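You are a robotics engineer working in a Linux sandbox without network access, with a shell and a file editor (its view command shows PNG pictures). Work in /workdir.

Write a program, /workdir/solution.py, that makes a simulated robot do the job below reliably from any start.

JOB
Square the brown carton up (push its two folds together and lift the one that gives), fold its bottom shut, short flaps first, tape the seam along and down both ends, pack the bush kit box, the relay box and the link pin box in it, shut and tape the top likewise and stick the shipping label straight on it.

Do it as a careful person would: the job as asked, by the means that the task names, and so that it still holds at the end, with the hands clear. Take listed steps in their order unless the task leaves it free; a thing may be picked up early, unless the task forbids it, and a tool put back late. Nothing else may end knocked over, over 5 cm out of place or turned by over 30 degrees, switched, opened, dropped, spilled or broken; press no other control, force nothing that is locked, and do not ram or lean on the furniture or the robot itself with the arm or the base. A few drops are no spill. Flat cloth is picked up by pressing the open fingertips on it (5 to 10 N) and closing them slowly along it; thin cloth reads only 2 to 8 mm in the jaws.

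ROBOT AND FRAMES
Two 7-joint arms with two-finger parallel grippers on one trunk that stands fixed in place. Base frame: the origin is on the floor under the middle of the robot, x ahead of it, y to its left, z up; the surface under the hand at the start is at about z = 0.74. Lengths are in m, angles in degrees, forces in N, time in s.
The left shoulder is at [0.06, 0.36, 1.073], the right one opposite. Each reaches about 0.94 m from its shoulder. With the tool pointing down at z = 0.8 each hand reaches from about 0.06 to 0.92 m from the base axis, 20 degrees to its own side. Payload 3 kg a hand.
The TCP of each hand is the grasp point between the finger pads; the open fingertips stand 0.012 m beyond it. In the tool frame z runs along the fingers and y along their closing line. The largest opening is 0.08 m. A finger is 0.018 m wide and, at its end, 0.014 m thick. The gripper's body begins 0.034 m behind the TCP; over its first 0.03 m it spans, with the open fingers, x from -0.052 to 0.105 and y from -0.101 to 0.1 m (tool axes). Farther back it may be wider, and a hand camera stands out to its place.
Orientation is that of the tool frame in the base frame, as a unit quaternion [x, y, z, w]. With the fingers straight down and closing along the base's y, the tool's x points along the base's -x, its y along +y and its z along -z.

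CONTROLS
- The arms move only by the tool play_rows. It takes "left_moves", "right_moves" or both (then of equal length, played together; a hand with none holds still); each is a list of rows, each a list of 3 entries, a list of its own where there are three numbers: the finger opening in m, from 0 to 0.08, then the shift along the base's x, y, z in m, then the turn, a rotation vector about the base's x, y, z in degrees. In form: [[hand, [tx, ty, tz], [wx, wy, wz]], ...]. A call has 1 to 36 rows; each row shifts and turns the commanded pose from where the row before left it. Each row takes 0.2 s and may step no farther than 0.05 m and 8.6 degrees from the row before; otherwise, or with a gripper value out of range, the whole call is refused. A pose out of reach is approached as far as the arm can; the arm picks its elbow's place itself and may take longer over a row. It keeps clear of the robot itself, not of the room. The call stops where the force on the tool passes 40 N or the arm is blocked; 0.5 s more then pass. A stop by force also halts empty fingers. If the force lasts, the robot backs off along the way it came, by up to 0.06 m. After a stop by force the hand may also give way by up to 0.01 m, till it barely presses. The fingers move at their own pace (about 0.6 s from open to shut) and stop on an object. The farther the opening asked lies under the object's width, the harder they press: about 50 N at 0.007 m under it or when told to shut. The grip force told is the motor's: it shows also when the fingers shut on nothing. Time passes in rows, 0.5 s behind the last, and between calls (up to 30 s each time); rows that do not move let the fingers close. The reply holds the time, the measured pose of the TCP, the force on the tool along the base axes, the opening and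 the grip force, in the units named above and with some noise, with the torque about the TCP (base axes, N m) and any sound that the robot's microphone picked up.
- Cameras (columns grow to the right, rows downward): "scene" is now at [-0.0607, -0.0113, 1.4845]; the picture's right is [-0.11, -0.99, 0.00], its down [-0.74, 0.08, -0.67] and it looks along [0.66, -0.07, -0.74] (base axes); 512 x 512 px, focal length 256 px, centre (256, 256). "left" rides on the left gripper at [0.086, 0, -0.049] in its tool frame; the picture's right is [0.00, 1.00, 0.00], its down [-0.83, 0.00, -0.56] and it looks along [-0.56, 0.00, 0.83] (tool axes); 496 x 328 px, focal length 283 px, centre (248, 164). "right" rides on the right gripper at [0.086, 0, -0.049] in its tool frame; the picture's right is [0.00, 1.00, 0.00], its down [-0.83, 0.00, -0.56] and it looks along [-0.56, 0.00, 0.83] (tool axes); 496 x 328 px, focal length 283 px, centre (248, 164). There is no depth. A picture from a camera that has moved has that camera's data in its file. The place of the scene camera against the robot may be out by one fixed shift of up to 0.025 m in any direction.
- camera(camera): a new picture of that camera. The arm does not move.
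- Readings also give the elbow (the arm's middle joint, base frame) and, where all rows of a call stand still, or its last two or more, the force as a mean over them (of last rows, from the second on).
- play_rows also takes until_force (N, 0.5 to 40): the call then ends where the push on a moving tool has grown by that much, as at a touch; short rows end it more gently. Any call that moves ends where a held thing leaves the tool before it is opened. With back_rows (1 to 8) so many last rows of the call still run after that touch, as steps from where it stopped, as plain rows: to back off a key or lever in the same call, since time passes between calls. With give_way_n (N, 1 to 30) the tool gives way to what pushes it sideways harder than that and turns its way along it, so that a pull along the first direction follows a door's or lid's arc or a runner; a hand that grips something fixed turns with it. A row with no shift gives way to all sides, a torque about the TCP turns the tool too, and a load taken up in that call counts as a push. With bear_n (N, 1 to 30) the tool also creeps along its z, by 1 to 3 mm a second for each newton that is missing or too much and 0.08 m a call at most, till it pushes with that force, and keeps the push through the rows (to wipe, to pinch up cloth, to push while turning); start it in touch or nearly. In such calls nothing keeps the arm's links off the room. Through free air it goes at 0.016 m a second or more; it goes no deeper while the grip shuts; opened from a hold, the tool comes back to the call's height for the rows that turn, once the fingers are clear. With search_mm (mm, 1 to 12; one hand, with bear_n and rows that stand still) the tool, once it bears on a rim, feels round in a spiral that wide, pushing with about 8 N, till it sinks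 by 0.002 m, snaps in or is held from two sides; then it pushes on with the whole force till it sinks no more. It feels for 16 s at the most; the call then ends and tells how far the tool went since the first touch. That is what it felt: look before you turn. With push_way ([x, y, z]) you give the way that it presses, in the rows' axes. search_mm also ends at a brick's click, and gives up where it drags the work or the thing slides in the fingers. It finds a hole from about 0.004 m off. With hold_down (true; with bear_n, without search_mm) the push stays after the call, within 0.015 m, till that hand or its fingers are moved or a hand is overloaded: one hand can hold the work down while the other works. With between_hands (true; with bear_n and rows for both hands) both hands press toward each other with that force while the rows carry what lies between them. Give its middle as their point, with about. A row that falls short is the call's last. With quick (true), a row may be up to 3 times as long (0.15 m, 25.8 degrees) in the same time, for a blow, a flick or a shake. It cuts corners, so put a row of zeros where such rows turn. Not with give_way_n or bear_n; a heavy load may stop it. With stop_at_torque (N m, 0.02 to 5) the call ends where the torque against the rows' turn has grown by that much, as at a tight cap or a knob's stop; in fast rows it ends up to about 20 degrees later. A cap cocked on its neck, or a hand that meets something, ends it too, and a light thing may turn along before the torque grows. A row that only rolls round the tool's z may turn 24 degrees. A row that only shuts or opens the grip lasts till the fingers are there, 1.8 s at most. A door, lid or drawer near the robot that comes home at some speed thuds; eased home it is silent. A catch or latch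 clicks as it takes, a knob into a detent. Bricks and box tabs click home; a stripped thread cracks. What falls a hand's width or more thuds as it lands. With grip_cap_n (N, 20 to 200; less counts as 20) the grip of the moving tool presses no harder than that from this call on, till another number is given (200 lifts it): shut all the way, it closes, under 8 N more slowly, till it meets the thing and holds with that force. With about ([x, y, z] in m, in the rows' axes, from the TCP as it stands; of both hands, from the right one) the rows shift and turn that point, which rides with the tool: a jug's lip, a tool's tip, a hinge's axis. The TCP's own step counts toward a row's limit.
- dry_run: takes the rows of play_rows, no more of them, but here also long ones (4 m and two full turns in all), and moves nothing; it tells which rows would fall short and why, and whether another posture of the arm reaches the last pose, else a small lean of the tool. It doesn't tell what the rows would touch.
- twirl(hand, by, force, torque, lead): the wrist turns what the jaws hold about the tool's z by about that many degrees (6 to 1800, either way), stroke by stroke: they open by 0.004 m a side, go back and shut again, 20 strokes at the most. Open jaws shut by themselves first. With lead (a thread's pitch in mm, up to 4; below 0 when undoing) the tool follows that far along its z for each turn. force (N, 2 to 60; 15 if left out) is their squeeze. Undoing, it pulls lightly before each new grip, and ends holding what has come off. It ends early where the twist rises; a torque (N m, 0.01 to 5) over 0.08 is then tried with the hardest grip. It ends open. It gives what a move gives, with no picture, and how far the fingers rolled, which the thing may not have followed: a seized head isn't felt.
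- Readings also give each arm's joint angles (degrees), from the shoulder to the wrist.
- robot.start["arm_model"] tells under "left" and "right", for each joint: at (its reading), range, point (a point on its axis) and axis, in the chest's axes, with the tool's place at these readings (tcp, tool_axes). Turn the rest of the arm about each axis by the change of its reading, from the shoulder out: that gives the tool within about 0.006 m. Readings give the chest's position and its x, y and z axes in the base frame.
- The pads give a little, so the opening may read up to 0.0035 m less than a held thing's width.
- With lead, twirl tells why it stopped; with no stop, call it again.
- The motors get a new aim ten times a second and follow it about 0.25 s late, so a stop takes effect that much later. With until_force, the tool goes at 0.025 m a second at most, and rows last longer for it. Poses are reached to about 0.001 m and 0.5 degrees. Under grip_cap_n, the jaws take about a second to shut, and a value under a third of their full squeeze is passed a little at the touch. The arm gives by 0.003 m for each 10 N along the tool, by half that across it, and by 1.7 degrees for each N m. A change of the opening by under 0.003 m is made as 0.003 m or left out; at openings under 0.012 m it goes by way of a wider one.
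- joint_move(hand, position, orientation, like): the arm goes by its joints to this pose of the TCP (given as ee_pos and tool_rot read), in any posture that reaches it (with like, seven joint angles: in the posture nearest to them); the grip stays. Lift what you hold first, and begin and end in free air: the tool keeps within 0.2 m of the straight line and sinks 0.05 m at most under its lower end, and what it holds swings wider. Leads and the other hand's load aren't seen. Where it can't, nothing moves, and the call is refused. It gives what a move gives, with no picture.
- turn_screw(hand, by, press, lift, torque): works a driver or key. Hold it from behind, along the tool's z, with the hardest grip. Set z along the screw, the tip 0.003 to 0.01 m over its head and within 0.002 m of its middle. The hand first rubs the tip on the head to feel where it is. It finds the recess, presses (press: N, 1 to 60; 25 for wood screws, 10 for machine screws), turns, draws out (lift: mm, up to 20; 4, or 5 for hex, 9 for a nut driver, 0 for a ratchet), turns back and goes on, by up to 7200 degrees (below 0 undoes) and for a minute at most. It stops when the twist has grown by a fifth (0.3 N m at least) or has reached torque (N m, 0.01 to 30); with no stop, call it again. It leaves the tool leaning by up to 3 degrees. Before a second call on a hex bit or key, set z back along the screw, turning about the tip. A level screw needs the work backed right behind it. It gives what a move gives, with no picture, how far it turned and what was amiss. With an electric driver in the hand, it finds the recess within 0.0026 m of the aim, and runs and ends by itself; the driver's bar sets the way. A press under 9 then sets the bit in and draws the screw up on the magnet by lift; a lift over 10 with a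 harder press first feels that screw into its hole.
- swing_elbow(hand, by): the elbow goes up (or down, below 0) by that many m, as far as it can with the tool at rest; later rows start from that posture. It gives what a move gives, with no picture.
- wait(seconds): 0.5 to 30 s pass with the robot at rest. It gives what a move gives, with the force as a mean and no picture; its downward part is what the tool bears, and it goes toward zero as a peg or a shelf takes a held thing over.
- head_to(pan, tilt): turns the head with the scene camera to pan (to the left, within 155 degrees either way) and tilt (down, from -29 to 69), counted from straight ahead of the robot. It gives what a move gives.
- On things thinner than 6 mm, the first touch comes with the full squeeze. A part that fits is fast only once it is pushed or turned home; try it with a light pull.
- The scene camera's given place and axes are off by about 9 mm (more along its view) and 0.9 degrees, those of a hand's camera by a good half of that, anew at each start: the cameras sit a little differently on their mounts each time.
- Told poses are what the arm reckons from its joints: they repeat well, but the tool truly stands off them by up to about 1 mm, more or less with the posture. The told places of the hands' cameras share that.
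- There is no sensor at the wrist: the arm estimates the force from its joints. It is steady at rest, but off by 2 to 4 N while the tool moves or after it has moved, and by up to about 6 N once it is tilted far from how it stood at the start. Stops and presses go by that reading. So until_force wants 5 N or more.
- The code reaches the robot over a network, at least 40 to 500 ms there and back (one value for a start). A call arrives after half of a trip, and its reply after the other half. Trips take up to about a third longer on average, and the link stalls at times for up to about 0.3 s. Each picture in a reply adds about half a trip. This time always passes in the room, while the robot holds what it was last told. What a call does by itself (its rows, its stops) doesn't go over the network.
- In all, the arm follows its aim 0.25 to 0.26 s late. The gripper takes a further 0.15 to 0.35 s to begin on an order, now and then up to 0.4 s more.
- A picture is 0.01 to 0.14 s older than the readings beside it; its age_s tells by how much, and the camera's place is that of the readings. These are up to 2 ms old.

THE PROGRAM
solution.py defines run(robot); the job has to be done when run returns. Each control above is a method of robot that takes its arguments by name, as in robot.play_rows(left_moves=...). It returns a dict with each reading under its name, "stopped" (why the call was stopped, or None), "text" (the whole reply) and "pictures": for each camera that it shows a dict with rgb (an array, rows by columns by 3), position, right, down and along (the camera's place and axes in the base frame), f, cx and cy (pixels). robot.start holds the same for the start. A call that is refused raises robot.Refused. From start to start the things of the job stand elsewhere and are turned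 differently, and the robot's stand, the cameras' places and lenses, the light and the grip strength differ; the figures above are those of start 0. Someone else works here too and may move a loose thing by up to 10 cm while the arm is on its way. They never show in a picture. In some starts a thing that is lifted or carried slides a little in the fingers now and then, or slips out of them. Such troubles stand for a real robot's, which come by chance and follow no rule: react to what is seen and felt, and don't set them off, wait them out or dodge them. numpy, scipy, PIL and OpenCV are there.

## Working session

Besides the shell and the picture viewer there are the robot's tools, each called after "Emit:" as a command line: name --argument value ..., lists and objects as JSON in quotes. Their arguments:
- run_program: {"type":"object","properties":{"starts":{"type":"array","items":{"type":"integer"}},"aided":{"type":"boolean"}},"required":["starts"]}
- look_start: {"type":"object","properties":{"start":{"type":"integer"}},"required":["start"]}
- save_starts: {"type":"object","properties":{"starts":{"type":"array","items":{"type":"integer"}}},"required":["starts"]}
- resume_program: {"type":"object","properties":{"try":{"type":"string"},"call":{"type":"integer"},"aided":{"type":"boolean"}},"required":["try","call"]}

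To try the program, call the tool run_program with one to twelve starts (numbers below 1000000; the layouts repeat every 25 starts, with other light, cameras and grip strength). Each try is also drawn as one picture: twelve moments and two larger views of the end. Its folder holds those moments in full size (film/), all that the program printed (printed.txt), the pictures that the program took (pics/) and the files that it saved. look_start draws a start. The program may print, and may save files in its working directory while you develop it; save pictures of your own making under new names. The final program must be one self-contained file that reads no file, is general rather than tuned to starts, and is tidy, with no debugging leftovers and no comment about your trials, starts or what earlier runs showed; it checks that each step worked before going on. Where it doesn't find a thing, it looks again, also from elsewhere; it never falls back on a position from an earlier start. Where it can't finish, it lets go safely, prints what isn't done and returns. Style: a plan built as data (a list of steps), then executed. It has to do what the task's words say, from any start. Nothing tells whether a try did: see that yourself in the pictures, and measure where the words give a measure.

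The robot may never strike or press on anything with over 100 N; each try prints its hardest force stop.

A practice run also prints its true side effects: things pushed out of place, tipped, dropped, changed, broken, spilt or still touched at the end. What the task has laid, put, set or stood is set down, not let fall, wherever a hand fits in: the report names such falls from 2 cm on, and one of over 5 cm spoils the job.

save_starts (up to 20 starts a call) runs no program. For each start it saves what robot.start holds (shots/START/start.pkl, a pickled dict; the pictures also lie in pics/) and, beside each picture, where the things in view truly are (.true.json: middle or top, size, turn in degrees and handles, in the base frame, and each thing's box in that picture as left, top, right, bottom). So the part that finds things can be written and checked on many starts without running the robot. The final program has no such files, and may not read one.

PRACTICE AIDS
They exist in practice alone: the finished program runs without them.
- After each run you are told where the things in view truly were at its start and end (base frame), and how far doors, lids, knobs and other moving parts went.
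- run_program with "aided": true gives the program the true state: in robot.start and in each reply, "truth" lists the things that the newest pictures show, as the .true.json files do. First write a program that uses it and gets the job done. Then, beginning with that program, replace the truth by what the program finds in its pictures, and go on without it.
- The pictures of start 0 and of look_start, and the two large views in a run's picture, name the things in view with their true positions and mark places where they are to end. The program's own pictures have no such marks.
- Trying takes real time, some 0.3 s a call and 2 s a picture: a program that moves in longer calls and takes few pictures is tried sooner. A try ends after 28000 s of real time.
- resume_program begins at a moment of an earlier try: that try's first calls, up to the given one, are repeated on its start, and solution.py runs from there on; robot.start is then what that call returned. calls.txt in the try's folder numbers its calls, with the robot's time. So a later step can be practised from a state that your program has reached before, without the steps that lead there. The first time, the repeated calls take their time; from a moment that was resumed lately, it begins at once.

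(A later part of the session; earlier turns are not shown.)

Emit:
run_program --starts '[50,51,52,53,54,55,56,57,58,59]' --aided false

```text
start 50: the program ran to its end; ended at 1180 s after 505 calls; force stops 0; side effects: none; picture: runs/110_start50/film.png
truly, at the start (base frame, m): brown carton middle [0.715, 0.066, 0.742], turned -97.0 degrees; bush kit box middle [0.807, -0.333, 0.758], turned 5.0 degrees; brown carton inside top [0.671, 0.071, 0.818], turned -97.0 degrees; relay box middle [0.65, 0.245, 0.758], turned -128.0 degrees; link pin box middle [0.824, 0.265, 0.755], turned -10.0 degrees; shipping label middle [0.933, -0.275, 0.815], turned -71.0 degrees; brown carton left bottom flap middle [0.635, 0.111, 0.748], turned to 0.0 degrees (shut 90.0, open 0.0); brown carton left wall middle [0.719, 0.101, 0.748], turned to 2.0 degrees (shut 90.0, open 0.0); brown carton front bottom flap middle [0.627, 0.076, 0.742], turned to 0.0 degrees (shut 90.0, open 0.0); brown carton left top flap middle [0.804, 0.09, 0.748], turned to 0.0 degrees (shut 90.0, open 0.0); brown carton front top flap middle [0.803, 0.055, 0.742], turned to 0.0 degrees (shut 90.0, open 0.0); red tape gun middle [0.818, 0.395, 0.769], turned -4.0 degrees; brown carton back bottom flap middle [0.609, -0.072, 0.751], turned to 0.0 degrees (shut 90.0, open 0.0); brown carton back wall middle [0.697, -0.083, 0.751], turned to 178.0 degrees (shut 90.0, open 0.0); brown carton back top flap middle [0.785, -0.094, 0.751], turned to 0.0 degrees (shut 90.0, open 0.0)
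truly, at the end (base frame, m): brown carton middle [0.712, -0.027, 0.792], turned -155.0 degrees; shipping label middle [0.662, 0.074, 0.845], turned -64.0 degrees
truly, parts that move: brown carton left bottom flap turns from 90 (shut) to 0 (open) degrees: 0 at the start, 0 to 95.3 on the way, 89.7 at the end; brown carton left wall turns from 90 (shut) to 0 (open) degrees: 2 at the start, 2 to 135 on the way, 91 at the end; brown carton front bottom flap turns from 90 (shut) to 0 (open) degrees: 0 at the start, -1.2 to 90.3 on the way, 90 at the end; brown carton left top flap turns from 90 (shut) to 0 (open) degrees: 0 at the start, -1.1 to 94.8 on the way, 89.9 at the end; brown carton front top flap turns from 90 (shut) to 0 (open) degrees: 0 at the start, -45.7 to 90.3 on the way, 90.2 at the end; brown carton back bottom flap turns from 90 (shut) to 0 (open) degrees: 0 at the start, -1.4 to 90.3 on the way, 90 at the end; brown carton back wall turns from 90 (shut) to 0 (open) degrees: 178 at the start, 45 to 178 on the way, 89 at the end; brown carton back top flap turns from 90 (shut) to 0 (open) degrees: 0 at the start, -46.4 to 90.3 on the way, 90.2 at the end
All done.

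start 51: the program ran to its end; ended at 1352 s after 587 calls; force stops 0; side effects: none; picture: runs/110_start51/film.png
truly, at the start (base frame, m): bush kit box middle [0.68, -0.255, 0.758], turned -146.0 degrees; brown carton inside top [0.662, 0.106, 0.818], turned -92.0 degrees; relay box middle [0.68, 0.294, 0.758], turned -75.0 degrees; link pin box middle [0.918, 0.277, 0.755], turned 4.0 degrees; shipping label middle [0.803, -0.258, 0.815], turned -80.0 degrees; brown carton right bottom flap middle [0.614, -0.077, 0.744], turned to -0.0 degrees (shut 90.0, open 0.0); brown carton back bottom flap middle [0.612, -0.042, 0.751], turned to 0.0 degrees (shut 90.0, open 0.0); brown carton back wall middle [0.7, -0.046, 0.751], turned to 178.0 degrees (shut 90.0, open 0.0); label feeder middle [0.829, -0.254, 0.777], turned -80.0 degrees; brown carton back top flap middle [0.789, -0.049, 0.751], turned to 0.0 degrees (shut 90.0, open 0.0); brown carton left bottom flap middle [0.623, 0.143, 0.748], turned to 0.0 degrees (shut 90.0, open 0.0); brown carton front bottom flap middle [0.618, 0.108, 0.742], turned to 0.0 degrees (shut 90.0, open 0.0); brown carton left wall middle [0.708, 0.139, 0.748], turned to 2.0 degrees (shut 90.0, open 0.0); brown carton front top flap middle [0.795, 0.101, 0.742], turned to 0.0 degrees (shut 90.0, open 0.0); brown carton left top flap middle [0.793, 0.136, 0.748], turned to 0.0 degrees (shut 90.0, open 0.0)
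truly, at the end (base frame, m): brown carton middle [0.709, -0.027, 0.792], turned -154.0 degrees; shipping label middle [0.657, 0.073, 0.845], turned -64.0 degrees
truly, parts that move: brown carton right bottom flap turns from 90 (shut) to 0 (open) degrees: -0 at the start, -0 to 93 on the way, 89.7 at the end; brown carton back bottom flap turns from 90 (shut) to 0 (open) degrees: 0 at the start, -1.5 to 90.3 on the way, 90 at the end; brown carton back wall turns from 90 (shut) to 0 (open) degrees: 178 at the start, 45 to 178 on the way, 89.3 at the end; brown carton back top flap turns from 90 (shut) to 0 (open) degrees: 0 at the start, -45.7 to 90.3 on the way, 90.2 at the end; brown carton left bottom flap turns from 90 (shut) to 0 (open) degrees: 0 at the start, 0 to 94.9 on the way, 89.7 at the end; brown carton front bottom flap turns from 90 (shut) to 0 (open) degrees: 0 at the start, -1.5 to 90.3 on the way, 90 at the end; brown carton left wall turns from 90 (shut) to 0 (open) degrees: 2 at the start, 2 to 135 on the way, 90.7 at the end; brown carton front top flap turns from 90 (shut) to 0 (open) degrees: 0 at the start, -45.6 to 90.3 on the way, 90.2 at the end
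Could not move the boxes out of the way: the left arm does not reach
Could not get clear: the left arm does not reach
Could not get clear: the left arm does not reach
Could not get clear: the left arm does not reach
Could not get clear: the left arm does not reach
Could not move the boxes out of the way: the fingers met something
Could not put the tape gun back: stopped in row 4 (left hand): the held thing left the tool; the commanded pose is now the measured one
All done.

start 52: the program ran to its end; ended at 1083 s after 534 calls; force stops 0; side effects: none; picture: runs/110_start52/film.png
truly, at the start (base frame, m): brown carton middle [0.708, -0.01, 0.742], turned -110.0 degrees; bush kit box middle [0.64, -0.34, 0.758], turned 31.0 degrees; brown carton inside top [0.666, 0.006, 0.818], turned -110.0 degrees; relay box middle [0.593, 0.193, 0.758], turned -116.0 degrees; link pin box middle [0.7, 0.194, 0.755], turned -161.0 degrees; shipping label middle [0.825, -0.307, 0.815], turned -117.0 degrees; brown carton back bottom flap middle [0.572, -0.119, 0.751], turned to 0.0 degrees (shut 90.0, open 0.0); brown carton back wall middle [0.656, -0.15, 0.751], turned to 178.0 degrees (shut 90.0, open 0.0); brown carton back top flap middle [0.739, -0.181, 0.751], turned to 0.0 degrees (shut 90.0, open 0.0); brown carton left bottom flap middle [0.641, 0.053, 0.748], turned to 0.0 degrees (shut 90.0, open 0.0); brown carton front bottom flap middle [0.625, 0.021, 0.742], turned to 0.0 degrees (shut 90.0, open 0.0); red tape gun middle [0.782, 0.352, 0.769], turned -8.0 degrees; brown carton left wall middle [0.72, 0.023, 0.748], turned to 2.0 degrees (shut 90.0, open 0.0); label feeder middle [0.848, -0.319, 0.777], turned -117.0 degrees; brown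 carton front top flap middle [0.791, -0.041, 0.742], turned to 0.0 degrees (shut 90.0, open 0.0); brown carton left top flap middle [0.8, -0.007, 0.748], turned to 0.0 degrees (shut 90.0, open 0.0)
truly, at the end (base frame, m): brown carton middle [0.693, -0.037, 0.792], turned -155.0 degrees; shipping label middle [0.643, 0.063, 0.845], turned -66.0 degrees
truly, parts that move: brown carton back bottom flap turns from 90 (shut) to 0 (open) degrees: 0 at the start, -1.4 to 90.3 on the way, 90 at the end; brown carton back wall turns from 90 (shut) to 0 (open) degrees: 178 at the start, 45 to 178 on the way, 89.2 at the end; brown carton back top flap turns from 90 (shut) to 0 (open) degrees: 0 at the start, -45.9 to 90.3 on the way, 90.2 at the end; brown carton left bottom flap turns from 90 (shut) to 0 (open) degrees: 0 at the start, 0 to 95.1 on the way, 89.7 at the end; brown carton front bottom flap turns from 90 (shut) to 0 (open) degrees: 0 at the start, -1.5 to 90.3 on the way, 90 at the end; brown carton left wall turns from 90 (shut) to 0 (open) degrees: 2 at the start, 2 to 135 on the way, 90.8 at the end; brown carton front top flap turns from 90 (shut) to 0 (open) degrees: 0 at the start, -45.8 to 90.3 on the way, 90.2 at the end; brown carton left top flap turns from 90 (shut) to 0 (open) degrees: 0 at the start, 0 to 95 on the way, 89.9 at the end
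Could not move the boxes out of the way: stopped in row 7 (left hand): the held thing left the tool; the commanded pose is now the measured one
Could not move the boxes out of the way: stopped in row 4 (left hand): the held thing left the tool; the commanded pose is now the measured one
All done.

start 53: the program ran to its end; ended at 1074 s after 519 calls; force stops 0; side effects: none; picture: runs/110_start53/film.png
truly, at the start (base frame, m): brown carton middle [0.759, -0.018, 0.742], turned -93.0 degrees; bush kit box middle [0.616, -0.405, 0.758], turned -141.0 degrees; brown carton inside top [0.715, -0.015, 0.818], turned -93.0 degrees; relay box middle [0.592, 0.153, 0.758], turned -124.0 degrees; link pin box middle [0.803, 0.136, 0.755], turned -1.0 degrees; shipping label middle [0.761, -0.36, 0.815], turned -107.0 degrees; brown carton left bottom flap middle [0.676, 0.022, 0.748], turned to 0.0 degrees (shut 90.0, open 0.0); brown carton front bottom flap middle [0.671, -0.013, 0.742], turned to 0.0 degrees (shut 90.0, open 0.0); red tape gun middle [0.777, 0.301, 0.769], turned 13.0 degrees; brown carton left wall middle [0.761, 0.017, 0.748], turned to 2.0 degrees (shut 90.0, open 0.0); brown carton right bottom flap middle [0.665, -0.198, 0.744], turned to -0.0 degrees (shut 90.0, open 0.0); brown carton back bottom flap middle [0.663, -0.163, 0.751], turned to 0.0 degrees (shut 90.0, open 0.0); label feeder middle [0.786, -0.367, 0.777], turned -107.0 degrees
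truly, at the end (base frame, m): brown carton middle [0.691, -0.048, 0.792], turned -155.0 degrees; shipping label middle [0.643, 0.05, 0.845], turned -66.0 degrees; label feeder middle [0.786, -0.367, 0.777], turned -107.0 degrees
truly, parts that move: brown carton left bottom flap turns from 90 (shut) to 0 (open) degrees: 0 at the start, 0 to 94.4 on the way, 89.7 at the end; brown carton front bottom flap turns from 90 (shut) to 0 (open) degrees: 0 at the start, 0 to 90.3 on the way, 90 at the end; brown carton left wall turns from 90 (shut) to 0 (open) degrees: 2 at the start, 2 to 135 on the way, 91.2 at the end; brown carton right bottom flap turns from 90 (shut) to 0 (open) degrees: -0 at the start, -0 to 93.8 on the way, 89.7 at the end; brown carton back bottom flap turns from 90 (shut) to 0 (open) degrees: 0 at the start, -0.6 to 90.3 on the way, 90 at the end; brown carton left top flap turns from 90 (shut) to 0 (open) degrees: 0 at the start, 0 to 95.1 on the way, 89.9 at the end; brown carton front top flap turns from 90 (shut) to 0 (open) degrees: 0 at the start, -45.9 to 90.3 on the way, 90.2 at the end; brown carton back wall turns from 90 (shut) to 0 (open) degrees: 178 at the start, 45 to 178 on the way, 88.8 at the end
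All done.

start 54: the program ran to its end; ended at 1498 s after 796 calls; force stops 7, the hardest at 76 N; side effects: parcel gun is still touched; picture: runs/110_start54/film.png
truly, at the start (base frame, m): brown carton middle [0.74, 0.127, 0.742], turned -90.0 degrees; bush kit box middle [0.668, -0.238, 0.758], turned -120.0 degrees; brown carton inside top [0.695, 0.127, 0.818], turned -90.0 degrees; relay box middle [0.574, 0.24, 0.758], turned 89.0 degrees; link pin box middle [0.898, 0.127, 0.755], turned 98.0 degrees; shipping label middle [0.8, -0.292, 0.815], turned -70.0 degrees; brown carton left bottom flap middle [0.655, 0.162, 0.748], turned to 0.0 degrees (shut 90.0, open 0.0); brown carton front bottom flap middle [0.651, 0.127, 0.742], turned to 0.0 degrees (shut 90.0, open 0.0); brown carton left wall middle [0.739, 0.163, 0.748], turned to 2.0 degrees (shut 90.0, open 0.0); red tape gun middle [0.783, 0.401, 0.769], turned -6.0 degrees; brown carton left top flap middle [0.824, 0.163, 0.748], turned to 0.0 degrees (shut 90.0, open 0.0); brown carton front top flap middle [0.829, 0.128, 0.742], turned to 0.0 degrees (shut 90.0, open 0.0)
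truly, at the end (base frame, m): brown carton middle [0.688, -0.053, 0.792], turned -160.0 degrees; shipping label middle [0.8, -0.292, 0.815], turned -70.0 degrees; red tape gun middle [0.526, 0.26, 0.831], turned 135.0 degrees; brown carton back top flap middle [0.648, 0.07, 0.873], turned to 39.1 degrees (shut 90.0, open 0.0); brown carton back wall middle [0.639, 0.093, 0.792], turned to 88.5 degrees (shut 90.0, open 0.0); brown carton right top flap middle [0.595, -0.007, 0.841], turned to 87.7 degrees (shut 90.0, open 0.0); brown carton left top flap middle [0.733, 0.046, 0.841], turned to 87.7 degrees (shut 90.0, open 0.0); brown carton right wall middle [0.559, -0.018, 0.792], turned to 91.5 degrees (shut 90.0, open 0.0); brown carton front top flap middle [0.68, -0.031, 0.873], turned to 38.7 degrees (shut 90.0, open 0.0); brown carton left wall middle [0.769, 0.058, 0.792], turned to 91.5 degrees (shut 90.0, open 0.0)
truly, parts that move: brown carton left bottom flap turns from 90 (shut) to 0 (open) degrees: 0 at the start, 0 to 95.2 on the way, 89.7 at the end; brown carton front bottom flap turns from 90 (shut) to 0 (open) degrees: 0 at the start, -1 to 90.3 on the way, 90 at the end; brown carton left wall turns from 90 (shut) to 0 (open) degrees: 2 at the start, 2 to 135 on the way, 91.5 at the end; brown carton left top flap turns from 90 (shut) to 0 (open) degrees: 0 at the start, 0 to 95.1 on the way, 87.7 at the end; brown carton front top flap turns from 90 (shut) to 0 (open) degrees: 0 at the start, -45.8 to 87.8 on the way, 38.7 at the end; brown carton back wall turns from 90 (shut) to 0 (open) degrees: 178 at the start, 45 to 178 on the way, 88.5 at the end; brown carton back top flap turns from 90 (shut) to 0 (open) degrees: 0 at the start,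 -45.7 to 78.3 on the way, 39.1 at the end; brown carton back bottom flap turns from 90 (shut) to 0 (open) degrees: 0 at the start, -1 to 90.3 on the way, 90 at the end
Could not tape the top: stopped in row 4 (left hand): the held thing left the tool; the commanded pose is now the measured one
Could not tape the top: the left arm finds no way: it found no way there; nothing moved
Could not tape the top: the left arm finds no way: it found no way there; nothing moved
Could not tape the top: the left arm finds no way: it found no way there; nothing moved
Could not get clear: stopped in row 8 (left hand): the force on the tool passed its limit at 76 N (the readings are from after the stop); the commanded pose is now the measured one
Could not get clear: stopped in row 3 (left hand): the force on the tool passed its limit at 56 N (the readings are from after the stop); the commanded pose is now the measured one
Could not get clear: stopped in row 3 (left hand): the force on the tool passed its limit at 61 N (the readings are from after the stop); the commanded pose is now the measured one
Could not get clear: stopped in row 3 (left hand): the force on the tool passed its limit at 48 N (the readings are from after the stop); the commanded pose is now the measured one
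Could not get clear: stopped in row 3 (left hand): the force on the tool passed its limit at 49 N (the readings are from after the stop); the commanded pose is now the measured one
Could not get clear: stopped in row 3 (left hand): the force on the tool passed its limit at 49 N (the readings are from after the stop); the commanded pose is now the measured one
Not done: tape the top; put the tape gun back; make sure of the top tape; lay the label on the top; press the label down; draw the hands clear

start 55: the program ran to its end; ended at 1106 s after 515 calls; force stops 0; side effects: none; picture: runs/110_start55/film.png
truly, at the start (base frame, m): brown carton middle [0.732, 0.006, 0.742], turned -104.0 degrees; bush kit box middle [0.716, -0.376, 0.758], turned -42.0 degrees; brown carton inside top [0.689, 0.017, 0.818], turned -104.0 degrees; relay box middle [0.681, 0.198, 0.758], turned 94.0 degrees; link pin box middle [0.77, 0.194, 0.755], turned 25.0 degrees; shipping label middle [0.853, -0.294, 0.815], turned -112.0 degrees; red tape gun middle [0.76, 0.341, 0.769], turned 11.0 degrees; brown carton right bottom flap middle [0.604, -0.153, 0.744], turned to -0.0 degrees (shut 90.0, open 0.0); brown carton left bottom flap middle [0.658, 0.061, 0.748], turned to 0.0 degrees (shut 90.0, open 0.0); brown carton back bottom flap middle [0.609, -0.118, 0.751], turned to 0.0 degrees (shut 90.0, open 0.0); brown carton front bottom flap middle [0.646, 0.028, 0.742], turned to 0.0 degrees (shut 90.0, open 0.0); brown carton left wall middle [0.74, 0.04, 0.748], turned to 2.0 degrees (shut 90.0, open 0.0); brown carton back wall middle [0.695, -0.139, 0.751], turned to 178.0 degrees (shut 90.0, open 0.0); brown carton left top flap middle [0.823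, 0.019, 0.748], turned to 0.0 degrees (shut 90.0, open 0.0); brown carton back top flap middle [0.781, -0.161, 0.751], turned to 0.0 degrees (shut 90.0, open 0.0); brown carton front top flap middle [0.818, -0.016, 0.742], turned to 0.0 degrees (shut 90.0, open 0.0)
truly, at the end (base frame, m): brown carton middle [0.691, -0.037, 0.792], turned -155.0 degrees; shipping label middle [0.641, 0.061, 0.845], turned -65.0 degrees
truly, parts that move: brown carton right bottom flap turns from 90 (shut) to 0 (open) degrees: -0 at the start, -0 to 94 on the way, 89.7 at the end; brown carton left bottom flap turns from 90 (shut) to 0 (open) degrees: 0 at the start, 0 to 94.7 on the way, 89.7 at the end; brown carton back bottom flap turns from 90 (shut) to 0 (open) degrees: 0 at the start, -0.2 to 90.3 on the way, 90 at the end; brown carton front bottom flap turns from 90 (shut) to 0 (open) degrees: 0 at the start, 0 to 90.3 on the way, 90 at the end; brown carton left wall turns from 90 (shut) to 0 (open) degrees: 2 at the start, 2 to 135 on the way, 90.7 at the end; brown carton back wall turns from 90 (shut) to 0 (open) degrees: 178 at the start, 45 to 178 on the way, 89.3 at the end; brown carton left top flap turns from 90 (shut) to 0 (open) degrees: 0 at the start, -0.2 to 95.2 on the way, 89.9 at the end; brown carton back top flap turns from 90 (shut) to 0 (open) degrees: 0 at the start, -45.8 to 90.3 on the way, 90.2 at the end
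All done.

start 56: the program ran to its end; ended at 1274 s after 593 calls; force stops 0; side effects: none; picture: runs/110_start56/film.png
truly, at the start (base frame, m): brown carton middle [0.705, -0.018, 0.742], turned -108.0 degrees; bush kit box middle [0.62, -0.328, 0.758], turned 90.0 degrees; brown carton inside top [0.662, -0.004, 0.818], turned -108.0 degrees; relay box middle [0.757, 0.19, 0.758], turned 26.0 degrees; link pin box middle [0.892, 0.073, 0.755], turned -82.0 degrees; shipping label middle [0.873, -0.231, 0.815], turned -65.0 degrees; brown carton back bottom flap middle [0.574, -0.133, 0.751], turned to 0.0 degrees (shut 90.0, open 0.0); brown carton back wall middle [0.658, -0.16, 0.751], turned to 178.0 degrees (shut 90.0, open 0.0); red tape gun middle [0.8, 0.335, 0.769], turned -4.0 degrees; brown carton left bottom flap middle [0.635, 0.042, 0.748], turned to 0.0 degrees (shut 90.0, open 0.0); brown carton back top flap middle [0.742, -0.188, 0.751], turned to 0.0 degrees (shut 90.0, open 0.0); brown carton front bottom flap middle [0.62, 0.01, 0.742], turned to 0.0 degrees (shut 90.0, open 0.0); brown carton left wall middle [0.716, 0.016, 0.748], turned to 2.0 degrees (shut 90.0, open 0.0); brown carton left top flap middle [0.796, -0.011, 0.748], turned to 0.0 degrees (shut 90.0, open 0.0); brown carton front top flap middle [0.789, -0.045, 0.742], turned to 0.0 degrees (shut 90.0, open 0.0)
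truly, at the end (base frame, m): brown carton middle [0.691, -0.036, 0.792], turned -155.0 degrees; shipping label middle [0.641, 0.063, 0.845], turned -66.0 degrees
truly, parts that move: brown carton back bottom flap turns from 90 (shut) to 0 (open) degrees: 0 at the start, -1.4 to 90.3 on the way, 90 at the end; brown carton back wall turns from 90 (shut) to 0 (open) degrees: 178 at the start, 45 to 178 on the way, 89.3 at the end; brown carton left bottom flap turns from 90 (shut) to 0 (open) degrees: 0 at the start, 0 to 95 on the way, 89.7 at the end; brown carton back top flap turns from 90 (shut) to 0 (open) degrees: 0 at the start, -46 to 90.3 on the way, 90.2 at the end; brown carton front bottom flap turns from 90 (shut) to 0 (open) degrees: 0 at the start, -1.3 to 90.3 on the way, 90 at the end; brown carton left wall turns from 90 (shut) to 0 (open) degrees: 2 at the start, 2 to 135 on the way, 90.7 at the end; brown carton left top flap turns from 90 (shut) to 0 (open) degrees: 0 at the start, 0 to 94.3 on the way, 89.9 at the end; brown carton front top flap turns from 90 (shut) to 0 (open) degrees: 0 at the start, -45.9 to 90.3 on the way, 90.2 at the end
Could not pack the bush kit box: stopped in row 18 (right hand): the held thing left the tool; the commanded pose is now the measured one
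Could not pack the link pin box: stopped in row 6 (left hand): the held thing left the tool; the commanded pose is now the measured one
All done.

start 57: the program ran to its end; ended at 1089 s after 548 calls; force stops 1, the hardest at 40 N; side effects: none; picture: runs/110_start57/film.png
truly, at the start (base frame, m): brown carton middle [0.713, 0.008, 0.742], turned -88.0 degrees; bush kit box middle [0.741, -0.321, 0.758], turned 164.0 degrees; brown carton inside top [0.669, 0.006, 0.818], turned -88.0 degrees; relay box middle [0.657, 0.203, 0.758], turned 73.0 degrees; link pin box middle [0.779, 0.198, 0.755], turned 21.0 degrees; shipping label middle [0.886, -0.306, 0.815], turned -120.0 degrees; brown carton back bottom flap middle [0.63, -0.146, 0.751], turned to 0.0 degrees (shut 90.0, open 0.0); brown carton right bottom flap middle [0.636, -0.18, 0.744], turned to -0.0 degrees (shut 90.0, open 0.0); brown carton back wall middle [0.719, -0.142, 0.751], turned to 178.0 degrees (shut 90.0, open 0.0); brown carton front bottom flap middle [0.625, 0.004, 0.742], turned to 0.0 degrees (shut 90.0, open 0.0); brown carton left bottom flap middle [0.627, 0.04, 0.748], turned to 0.0 degrees (shut 90.0, open 0.0); brown carton left wall middle [0.712, 0.043, 0.748], turned to 2.0 degrees (shut 90.0, open 0.0); brown carton back top flap middle [0.808, -0.139, 0.751], turned to 0.0 degrees (shut 90.0, open 0.0)
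truly, at the end (base frame, m): brown carton middle [0.715, -0.025, 0.792], turned -155.0 degrees; shipping label middle [0.661, 0.071, 0.845], turned -65.0 degrees
truly, parts that move: brown carton back bottom flap turns from 90 (shut) to 0 (open) degrees: 0 at the start, -1.5 to 90.3 on the way, 90 at the end; brown carton right bottom flap turns from 90 (shut) to 0 (open) degrees: -0 at the start, -0 to 93.3 on the way, 89.7 at the end; brown carton back wall turns from 90 (shut) to 0 (open) degrees: 178 at the start, 45 to 178 on the way, 92.4 at the end; brown carton front bottom flap turns from 90 (shut) to 0 (open) degrees: 0 at the start, -1.5 to 90.3 on the way, 90 at the end; brown carton left bottom flap turns from 90 (shut) to 0 (open) degrees: 0 at the start, 0 to 94.9 on the way, 89.7 at the end; brown carton left wall turns from 90 (shut) to 0 (open) degrees: 2 at the start, 2 to 135 on the way, 87.6 at the end; brown carton back top flap turns from 90 (shut) to 0 (open) degrees: 0 at the start, -45.8 to 90.3 on the way, 90.2 at the end; brown carton left top flap turns from 90 (shut) to 0 (open) degrees: 0 at the start, -0.5 to 93.5 on the way, 89.9 at the end
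Could not put the tape gun back: stopped in row 8 (left hand): the held thing left the tool; the commanded pose is now the measured one
All done.

start 58: the program ran to its end; ended at 1216 s after 502 calls; force stops 0; side effects: none; picture: runs/110_start58/film.png
truly, at the start (base frame, m): brown carton middle [0.709, -0.05, 0.742], turned -91.0 degrees; bush kit box middle [0.67, -0.483, 0.758], turned 71.0 degrees; brown carton inside top [0.664, -0.05, 0.818], turned -91.0 degrees; relay box middle [0.59, 0.121, 0.758], turned -84.0 degrees; link pin box middle [0.777, 0.156, 0.755], turned -8.0 degrees; shipping label middle [0.802, -0.402, 0.815], turned -112.0 degrees; red tape gun middle [0.709, 0.283, 0.769], turned 10.0 degrees; brown carton left bottom flap middle [0.624, -0.014, 0.748], turned to 0.0 degrees (shut 90.0, open 0.0); brown carton left wall middle [0.709, -0.015, 0.748], turned to 2.0 degrees (shut 90.0, open 0.0); brown carton front bottom flap middle [0.62, -0.049, 0.742], turned to 0.0 degrees (shut 90.0, open 0.0); brown carton left top flap middle [0.794, -0.017, 0.748], turned to 0.0 degrees (shut 90.0, open 0.0); brown carton front top flap middle [0.797, -0.052, 0.742], turned to 0.0 degrees (shut 90.0, open 0.0); brown carton back bottom flap middle [0.617, -0.199, 0.751], turned to 0.0 degrees (shut 90.0, open 0.0); brown carton back wall middle [0.706, -0.2, 0.751], turned to 178.0 degrees (shut 90.0, open 0.0)
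truly, at the end (base frame, m): brown carton middle [0.661, -0.088, 0.792], turned -155.0 degrees; shipping label middle [0.612, 0.012, 0.845], turned -65.0 degrees; red tape gun middle [0.708, 0.282, 0.769], turned 9.0 degrees
truly, parts that move: brown carton left bottom flap turns from 90 (shut) to 0 (open) degrees: 0 at the start, 0 to 95.4 on the way, 89.7 at the end; brown carton left wall turns from 90 (shut) to 0 (open) degrees: 2 at the start, 2 to 135 on the way, 90.9 at the end; brown carton front bottom flap turns from 90 (shut) to 0 (open) degrees: 0 at the start, 0 to 90.3 on the way, 90 at the end; brown carton left top flap turns from 90 (shut) to 0 (open) degrees: 0 at the start, -3.3 to 95 on the way, 89.9 at the end; brown carton front top flap turns from 90 (shut) to 0 (open) degrees: 0 at the start, -46.1 to 90.3 on the way, 90.2 at the end; brown carton back bottom flap turns from 90 (shut) to 0 (open) degrees: 0 at the start, -0.4 to 90.3 on the way, 90 at the end; brown carton back wall turns from 90 (shut) to 0 (open) degrees: 178 at the start, 45 to 178 on the way, 89.1 at the end; brown carton right bottom flap turns from 90 (shut) to 0 (open) degrees: -0 at the start, -0 to 93.4 on the way, 89.7 at the end
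All done.

start 59: the program ran to its end; ended at 1028 s after 493 calls; force stops 0; side effects: none; picture: runs/110_start59/film.png
truly, at the start (base frame, m): brown carton middle [0.715, -0.119, 0.742], turned -94.0 degrees; bush kit box middle [0.676, -0.531, 0.758], turned 90.0 degrees; brown carton inside top [0.67, -0.116, 0.818], turned -94.0 degrees; relay box middle [0.593, 0.051, 0.758], turned 12.0 degrees; link pin box middle [0.7, 0.07, 0.755], turned -28.0 degrees; shipping label middle [0.825, -0.477, 0.815], turned -90.0 degrees; brown carton right bottom flap middle [0.616, -0.297, 0.744], turned to -0.0 degrees (shut 90.0, open 0.0); brown carton back bottom flap middle [0.615, -0.262, 0.751], turned to 0.0 degrees (shut 90.0, open 0.0); brown carton back wall middle [0.703, -0.269, 0.751], turned to 178.0 degrees (shut 90.0, open 0.0); brown carton left bottom flap middle [0.632, -0.078, 0.748], turned to 0.0 degrees (shut 90.0, open 0.0); brown carton back top flap middle [0.792, -0.275, 0.751], turned to 0.0 degrees (shut 90.0, open 0.0); label feeder middle [0.851, -0.477, 0.777], turned -90.0 degrees; brown carton front bottom flap middle [0.626, -0.112, 0.742], turned to 0.0 degrees (shut 90.0, open 0.0); brown carton left wall middle [0.717, -0.084, 0.748], turned to 2.0 degrees (shut 90.0, open 0.0); brown carton left top flap middle [0.802, -0.09, 0.748], turned to 0.0 degrees (shut 90.0, open 0.0); brown carton front top flap middle [0.803, -0.126, 0.742], turned to 0.0 degrees (shut 90.0, open 0.0)
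truly, at the end (base frame, m): brown carton middle [0.659, -0.058, 0.792], turned -155.0 degrees; shipping label middle [0.607, 0.042, 0.845], turned -65.0 degrees
truly, parts that move: brown carton right bottom flap turns from 90 (shut) to 0 (open) degrees: -0 at the start, -0 to 93 on the way, 89.7 at the end; brown carton back bottom flap turns from 90 (shut) to 0 (open) degrees: 0 at the start, -0.3 to 90.3 on the way, 90 at the end; brown carton back wall turns from 90 (shut) to 0 (open) degrees: 178 at the start, 45 to 178 on the way, 88.6 at the end; brown carton left bottom flap turns from 90 (shut) to 0 (open) degrees: 0 at the start, 0 to 95.5 on the way, 89.7 at the end; brown carton back top flap turns from 90 (shut) to 0 (open) degrees: 0 at the start, -46.2 to 90.3 on the way, 90.2 at the end; brown carton front bottom flap turns from 90 (shut) to 0 (open) degrees: 0 at the start, 0 to 90.3 on the way, 90 at the end; brown carton left wall turns from 90 (shut) to 0 (open) degrees: 2 at the start, 2 to 135 on the way, 91.4 at the end; brown carton left top flap turns from 90 (shut) to 0 (open) degrees: 0 at the start, -4.4 to 95 on the way, 89.9 at the end
All done.
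```

```bash
cd /workdir && ls runs/110_start54; ls runs/110_start54/pics | grep png | tail -50 | tr '\n' ' '; echo; awk '$1>=395' runs/110_start54/calls.txt | grep -v camera | awk '{printf "%s:%s ", $1, substr($4,1,1)}' | tail -c 900; echo; head -3 runs/110_start54/calls.txt; grep -v -E "s (camera|play_rows|joint_move)$" runs/110_start54/calls.txt | tail -20
```

```text
calls.txt
film
film.png
pics
printed.txt
solution.py
668_scene.png 670_left.png 672_left.png 674_left.png 678_left.png 681_scene.png 683_left.png 685_left.png 687_left.png 691_left.png 694_scene.png 696_left.png 698_left.png 700_left.png 704_left.png 707_scene.png 709_left.png 711_left.png 715_left.png 718_scene.png 721_left.png 725_left.png 729_left.png 752_left.png 755_right.png 758_scene.png 760_left.png 762_left.png 766_left.png 769_scene.png 771_left.png 773_left.png 777_left.png 779_scene.png 781_left.png 783_left.png 785_left.png 789_left.png 792_scene.png 794_left.png 796_left.png 800_left.png 803_scene.png 805_left.png 807_left.png 811_left.png 814_scene.png 817_left.png 821_left.png 825_left.png 
581:p 582:j 583:j 584:p 585:p 586:p 587:p 588:p 589:p 590:p 591:j 592:j 593:p 595:j 596:p 598:j 599:j 601:j 603:j 605:j 607:j 608:j 609:p 611:p 612:j 614:j 616:j 618:j 620:j 621:j 622:p 624:p 625:j 627:j 629:j 631:j 633:j 634:j 635:p 637:p 638:j 640:j 642:j 644:j 646:j 647:j 648:p 650:p 651:j 653:j 655:j 657:j 658:j 659:p 661:p 662:j 664:j 665:p 667:p 668:j 669:p 671:p 672:j 673:p 675:p 676:j 677:p 678:p 679:p 680:p 681:j 682:j 683:p 684:p 685:p 686:p 687:p 688:p 689:p 690:j 691:j 692:p 694:j 695:p 697:j 698:j 700:j 702:j 704:j 705:j 706:p 708:p 709:j 711:j 713:j 715:j 716:j 717:p 719:j 721:j 723:j 725:j 727:j 728:j 729:p 731:p 732:j 734:j 736:j 738:j 739:j 740:p 742:p 743:j 745:j 747:j 749:j 750:j 751:p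 753:p 754:j 756:j 757:p 759:p 760:j 761:p 763:p 764:j 765:p 767:p 768:j 769:p 770:p 771:p 772:p 773:j 774:j 775:p 776:p 777:p 778:p 779:p 780:p 781:p 782:p 783:p 784:p 785:p 786:p 787:p 
1 1.3 s head_to
2 2.4 s play_rows
3 3.8 s joint_move
1 1.3 s head_to
```

View /workdir/runs/110_start54/film.png

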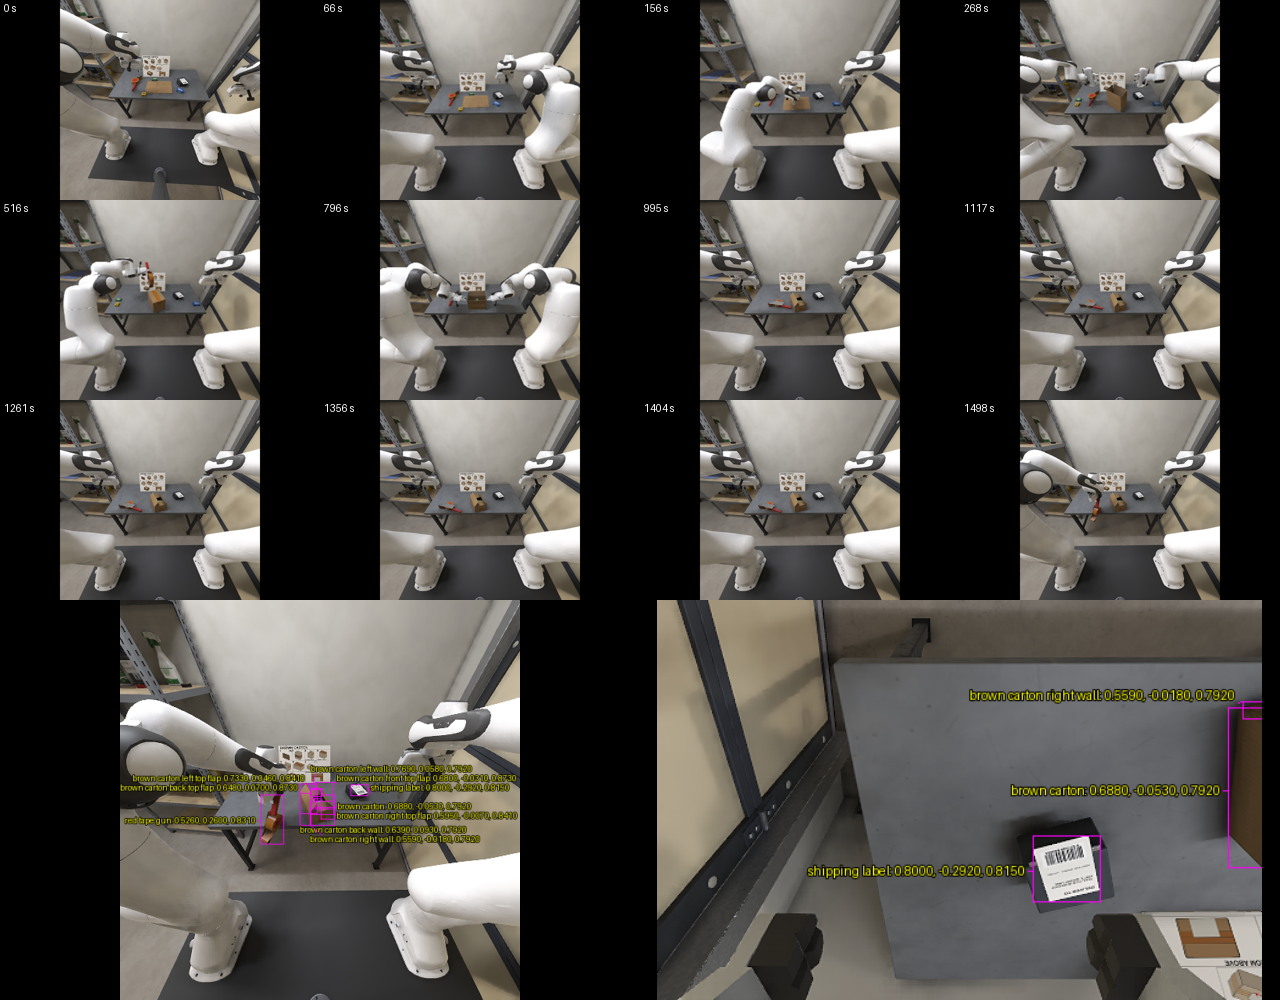

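```bash
cd /workdir && cat > tools/P <<'E'
#!/usr/bin/env python
"""P run:n,n,n [run:n..]: montage of a run's own pictures (nearest numbers at or after n)"""
import sys,glob,cv2,numpy as np,os
ims=[]
for a in sys.argv[1:]:
    r,ns=a.split(':'); F=sorted(glob.glob(f'/workdir/runs/{r}/pics/*.png'),key=lambda f:int(os.path.basename(f).split('_')[0]))
    for n in ns.split(','):
        cam=n.lstrip('0123456789'); k=int(n[:len(n)-len(cam)])
        f=next(f for f in F if int(os.path.basename(f).split('_')[0])>=k and os.path.basename(f).split('_')[1].startswith(cam))
        im=cv2.imread(f); im=cv2.resize(im[130:330,105:407] if 'scene' in f else im,(496,328)); cv2.putText(im,os.path.basename(f),(5,22),0,0.7,(255,0,255),2); ims.append(im)
ims+=[ims[0]*0]*(-len(ims)%3); cv2.imwrite('/workdir/view/a.png',np.vstack([np.hstack(ims[i:i+3]) for i in range(0,len(ims),3)]))
E
chmod +x tools/P; ls runs/110_start54/pics | grep scene.png | tr '\n' ' '; echo; ls runs/110_start51/pics | grep png | sed -n '10,32p' | tr '\n' ' '; echo; sed -n '40,110p' runs/110_start51/calls.txt | awk '{printf "%s:%s:%s ", $1,int($2), substr($4,1,1)}'; tools/P 110_start54:470s,500l,660s 110_start51:40s,55l,62l,80l,90l,100l
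```

```text
000_scene.png 006_scene.png 007_scene.png 040_scene.png 482_scene.png 498_scene.png 514_scene.png 529_scene.png 549_scene.png 563_scene.png 576_scene.png 589_scene.png 602_scene.png 615_scene.png 655_scene.png 668_scene.png 681_scene.png 694_scene.png 707_scene.png 718_scene.png 758_scene.png 769_scene.png 779_scene.png 792_scene.png 803_scene.png 814_scene.png 
031_left.png 037_left.png 041_scene.png 045_right.png 051_left.png 058_left.png 077_right.png 093_left.png 122_scene.png 125_left.png 130_left.png 143_left.png 145_left.png 157_left.png 168_left.png 185_left.png 188_right.png 200_left.png 203_right.png 221_left.png 224_right.png 236_left.png 239_right.png 
40:77:c 41:79:p 42:82:j 43:86:j 44:88:p 45:88:c 46:91:p 47:94:j 48:97:p 49:100:p 50:103:p 51:109:p 52:111:p 53:112:p 54:114:p 55:116:p 56:119:j 57:122:j 58:124:p 59:124:c 60:128:p 61:131:p 62:133:p 63:138:p 64:140:p 65:142:p 66:144:p 67:150:p 68:153:j 69:155:j 70:158:p 71:158:c 72:162:p 73:166:j 74:169:p 75:173:p 76:175:p 77:181:p 78:184:p 79:185:p 80:187:p 81:189:p 82:191:p 83:192:p 84:194:p 85:195:p 86:197:p 87:198:p 88:202:p 89:205:p 90:209:p 91:210:p 92:212:p 93:214:p 94:217:j 95:218:c 96:221:j 97:223:p 98:223:c 99:225:j 100:229:j 101:231:p 102:232:c 103:235:p 104:239:j 105:242:p 106:245:p 107:246:p 108:248:p 109:250:p 110:254:j 
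```

View /workdir/view/a.png

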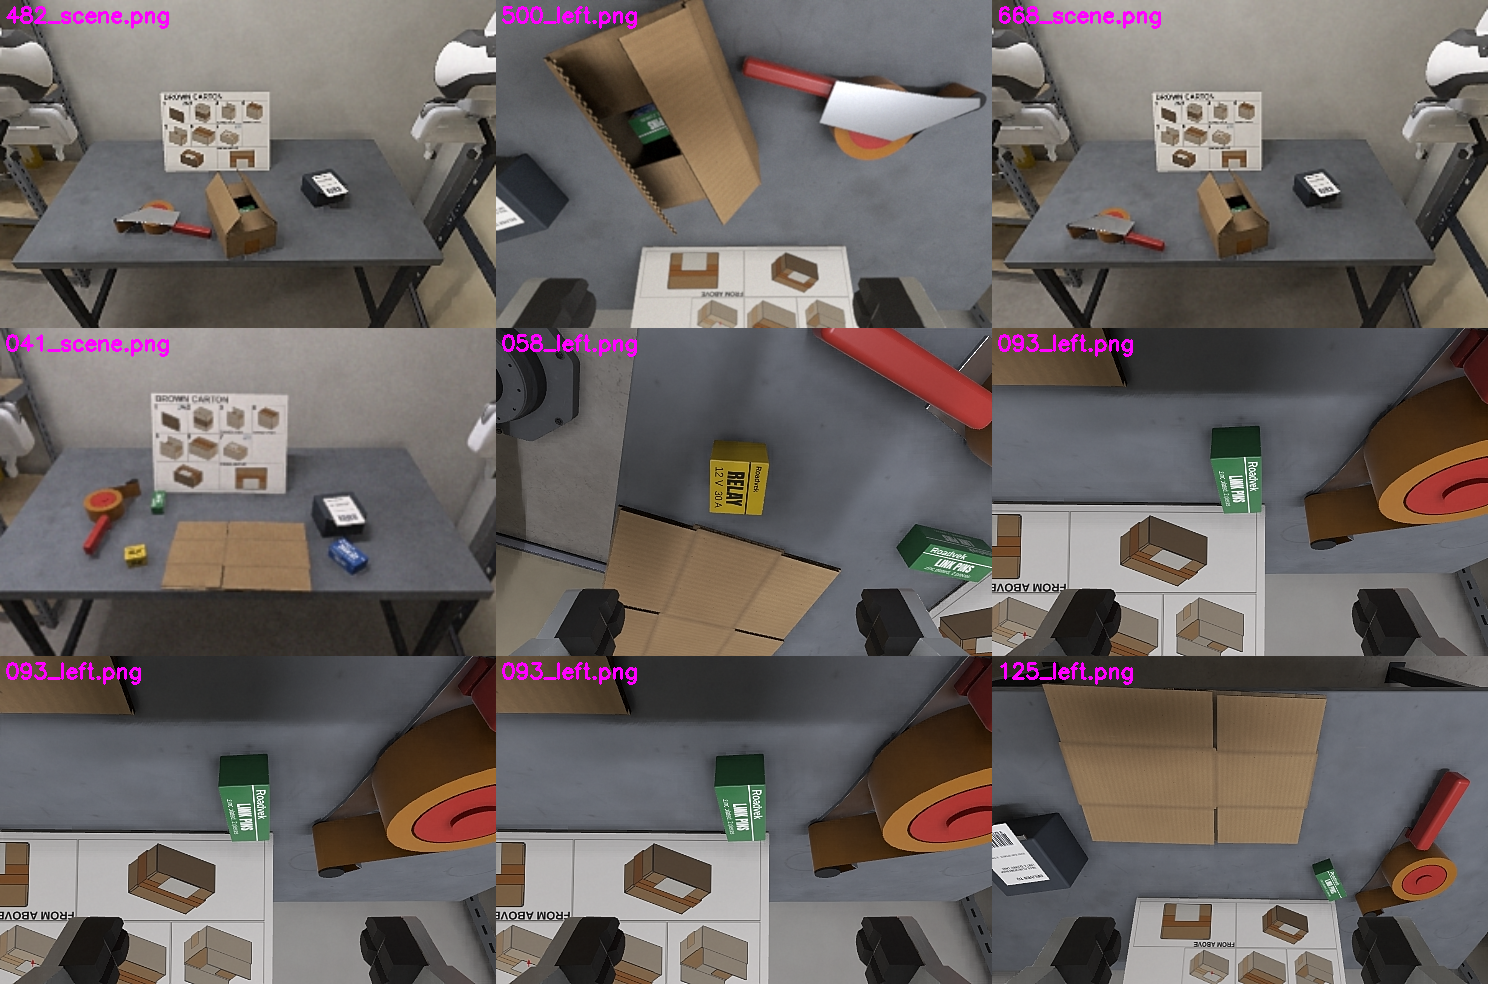

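```bash
cd /workdir && ls main tools x && wc -l main/* && md5sum solution.py
```

```text
main:
a_base.py
b_vision.py
c_scene.py
d_poses.py
dev.py
e_job.py

tools:
B
C
L
M
P
S
crop.py
dry.py
ed.py
hand.py
joint.py
k1.py
k2.py
k3.py
lay.py
mock.py
mockbot.py
mont.py
off.py
plan_lib.py
plan_test.py
summ.py
t_scene.py
tile.py
tri.py
unroll.py

x:
att.py
c8.py
c8b.py
cache.py
cut1.py
cut2.py
dry18.txt
dry20.txt
dry23.txt
dry6.txt
e1.py
e2.py
e3.py
e_far.py
e_gun.py
e_gun2.py
e_gun3.py
e_label.py
ex8.py
exl.py
flats.py
gunroom.py
h1.py
h2.py
h3.py
held.py
l1.py
l2.py
lab1.py
lab2.py
lab3.py
lab_pose.py
layouts.pkl
multi.py
op.py
openlog.py
reach.py
rowwise.py
site.py
site2.py
t1.py
v1.py
v2.py
v3.py
v4.py
v5.py
v6.py
v7.py
w1.py
w2.py
   372 main/a_base.py
   447 main/b_vision.py
   284 main/c_scene.py
   263 main/d_poses.py
   134 main/dev.py
   797 main/e_job.py
  2297 total
f0b73b58834ccdd1baaab62877000f7f  solution.py
```

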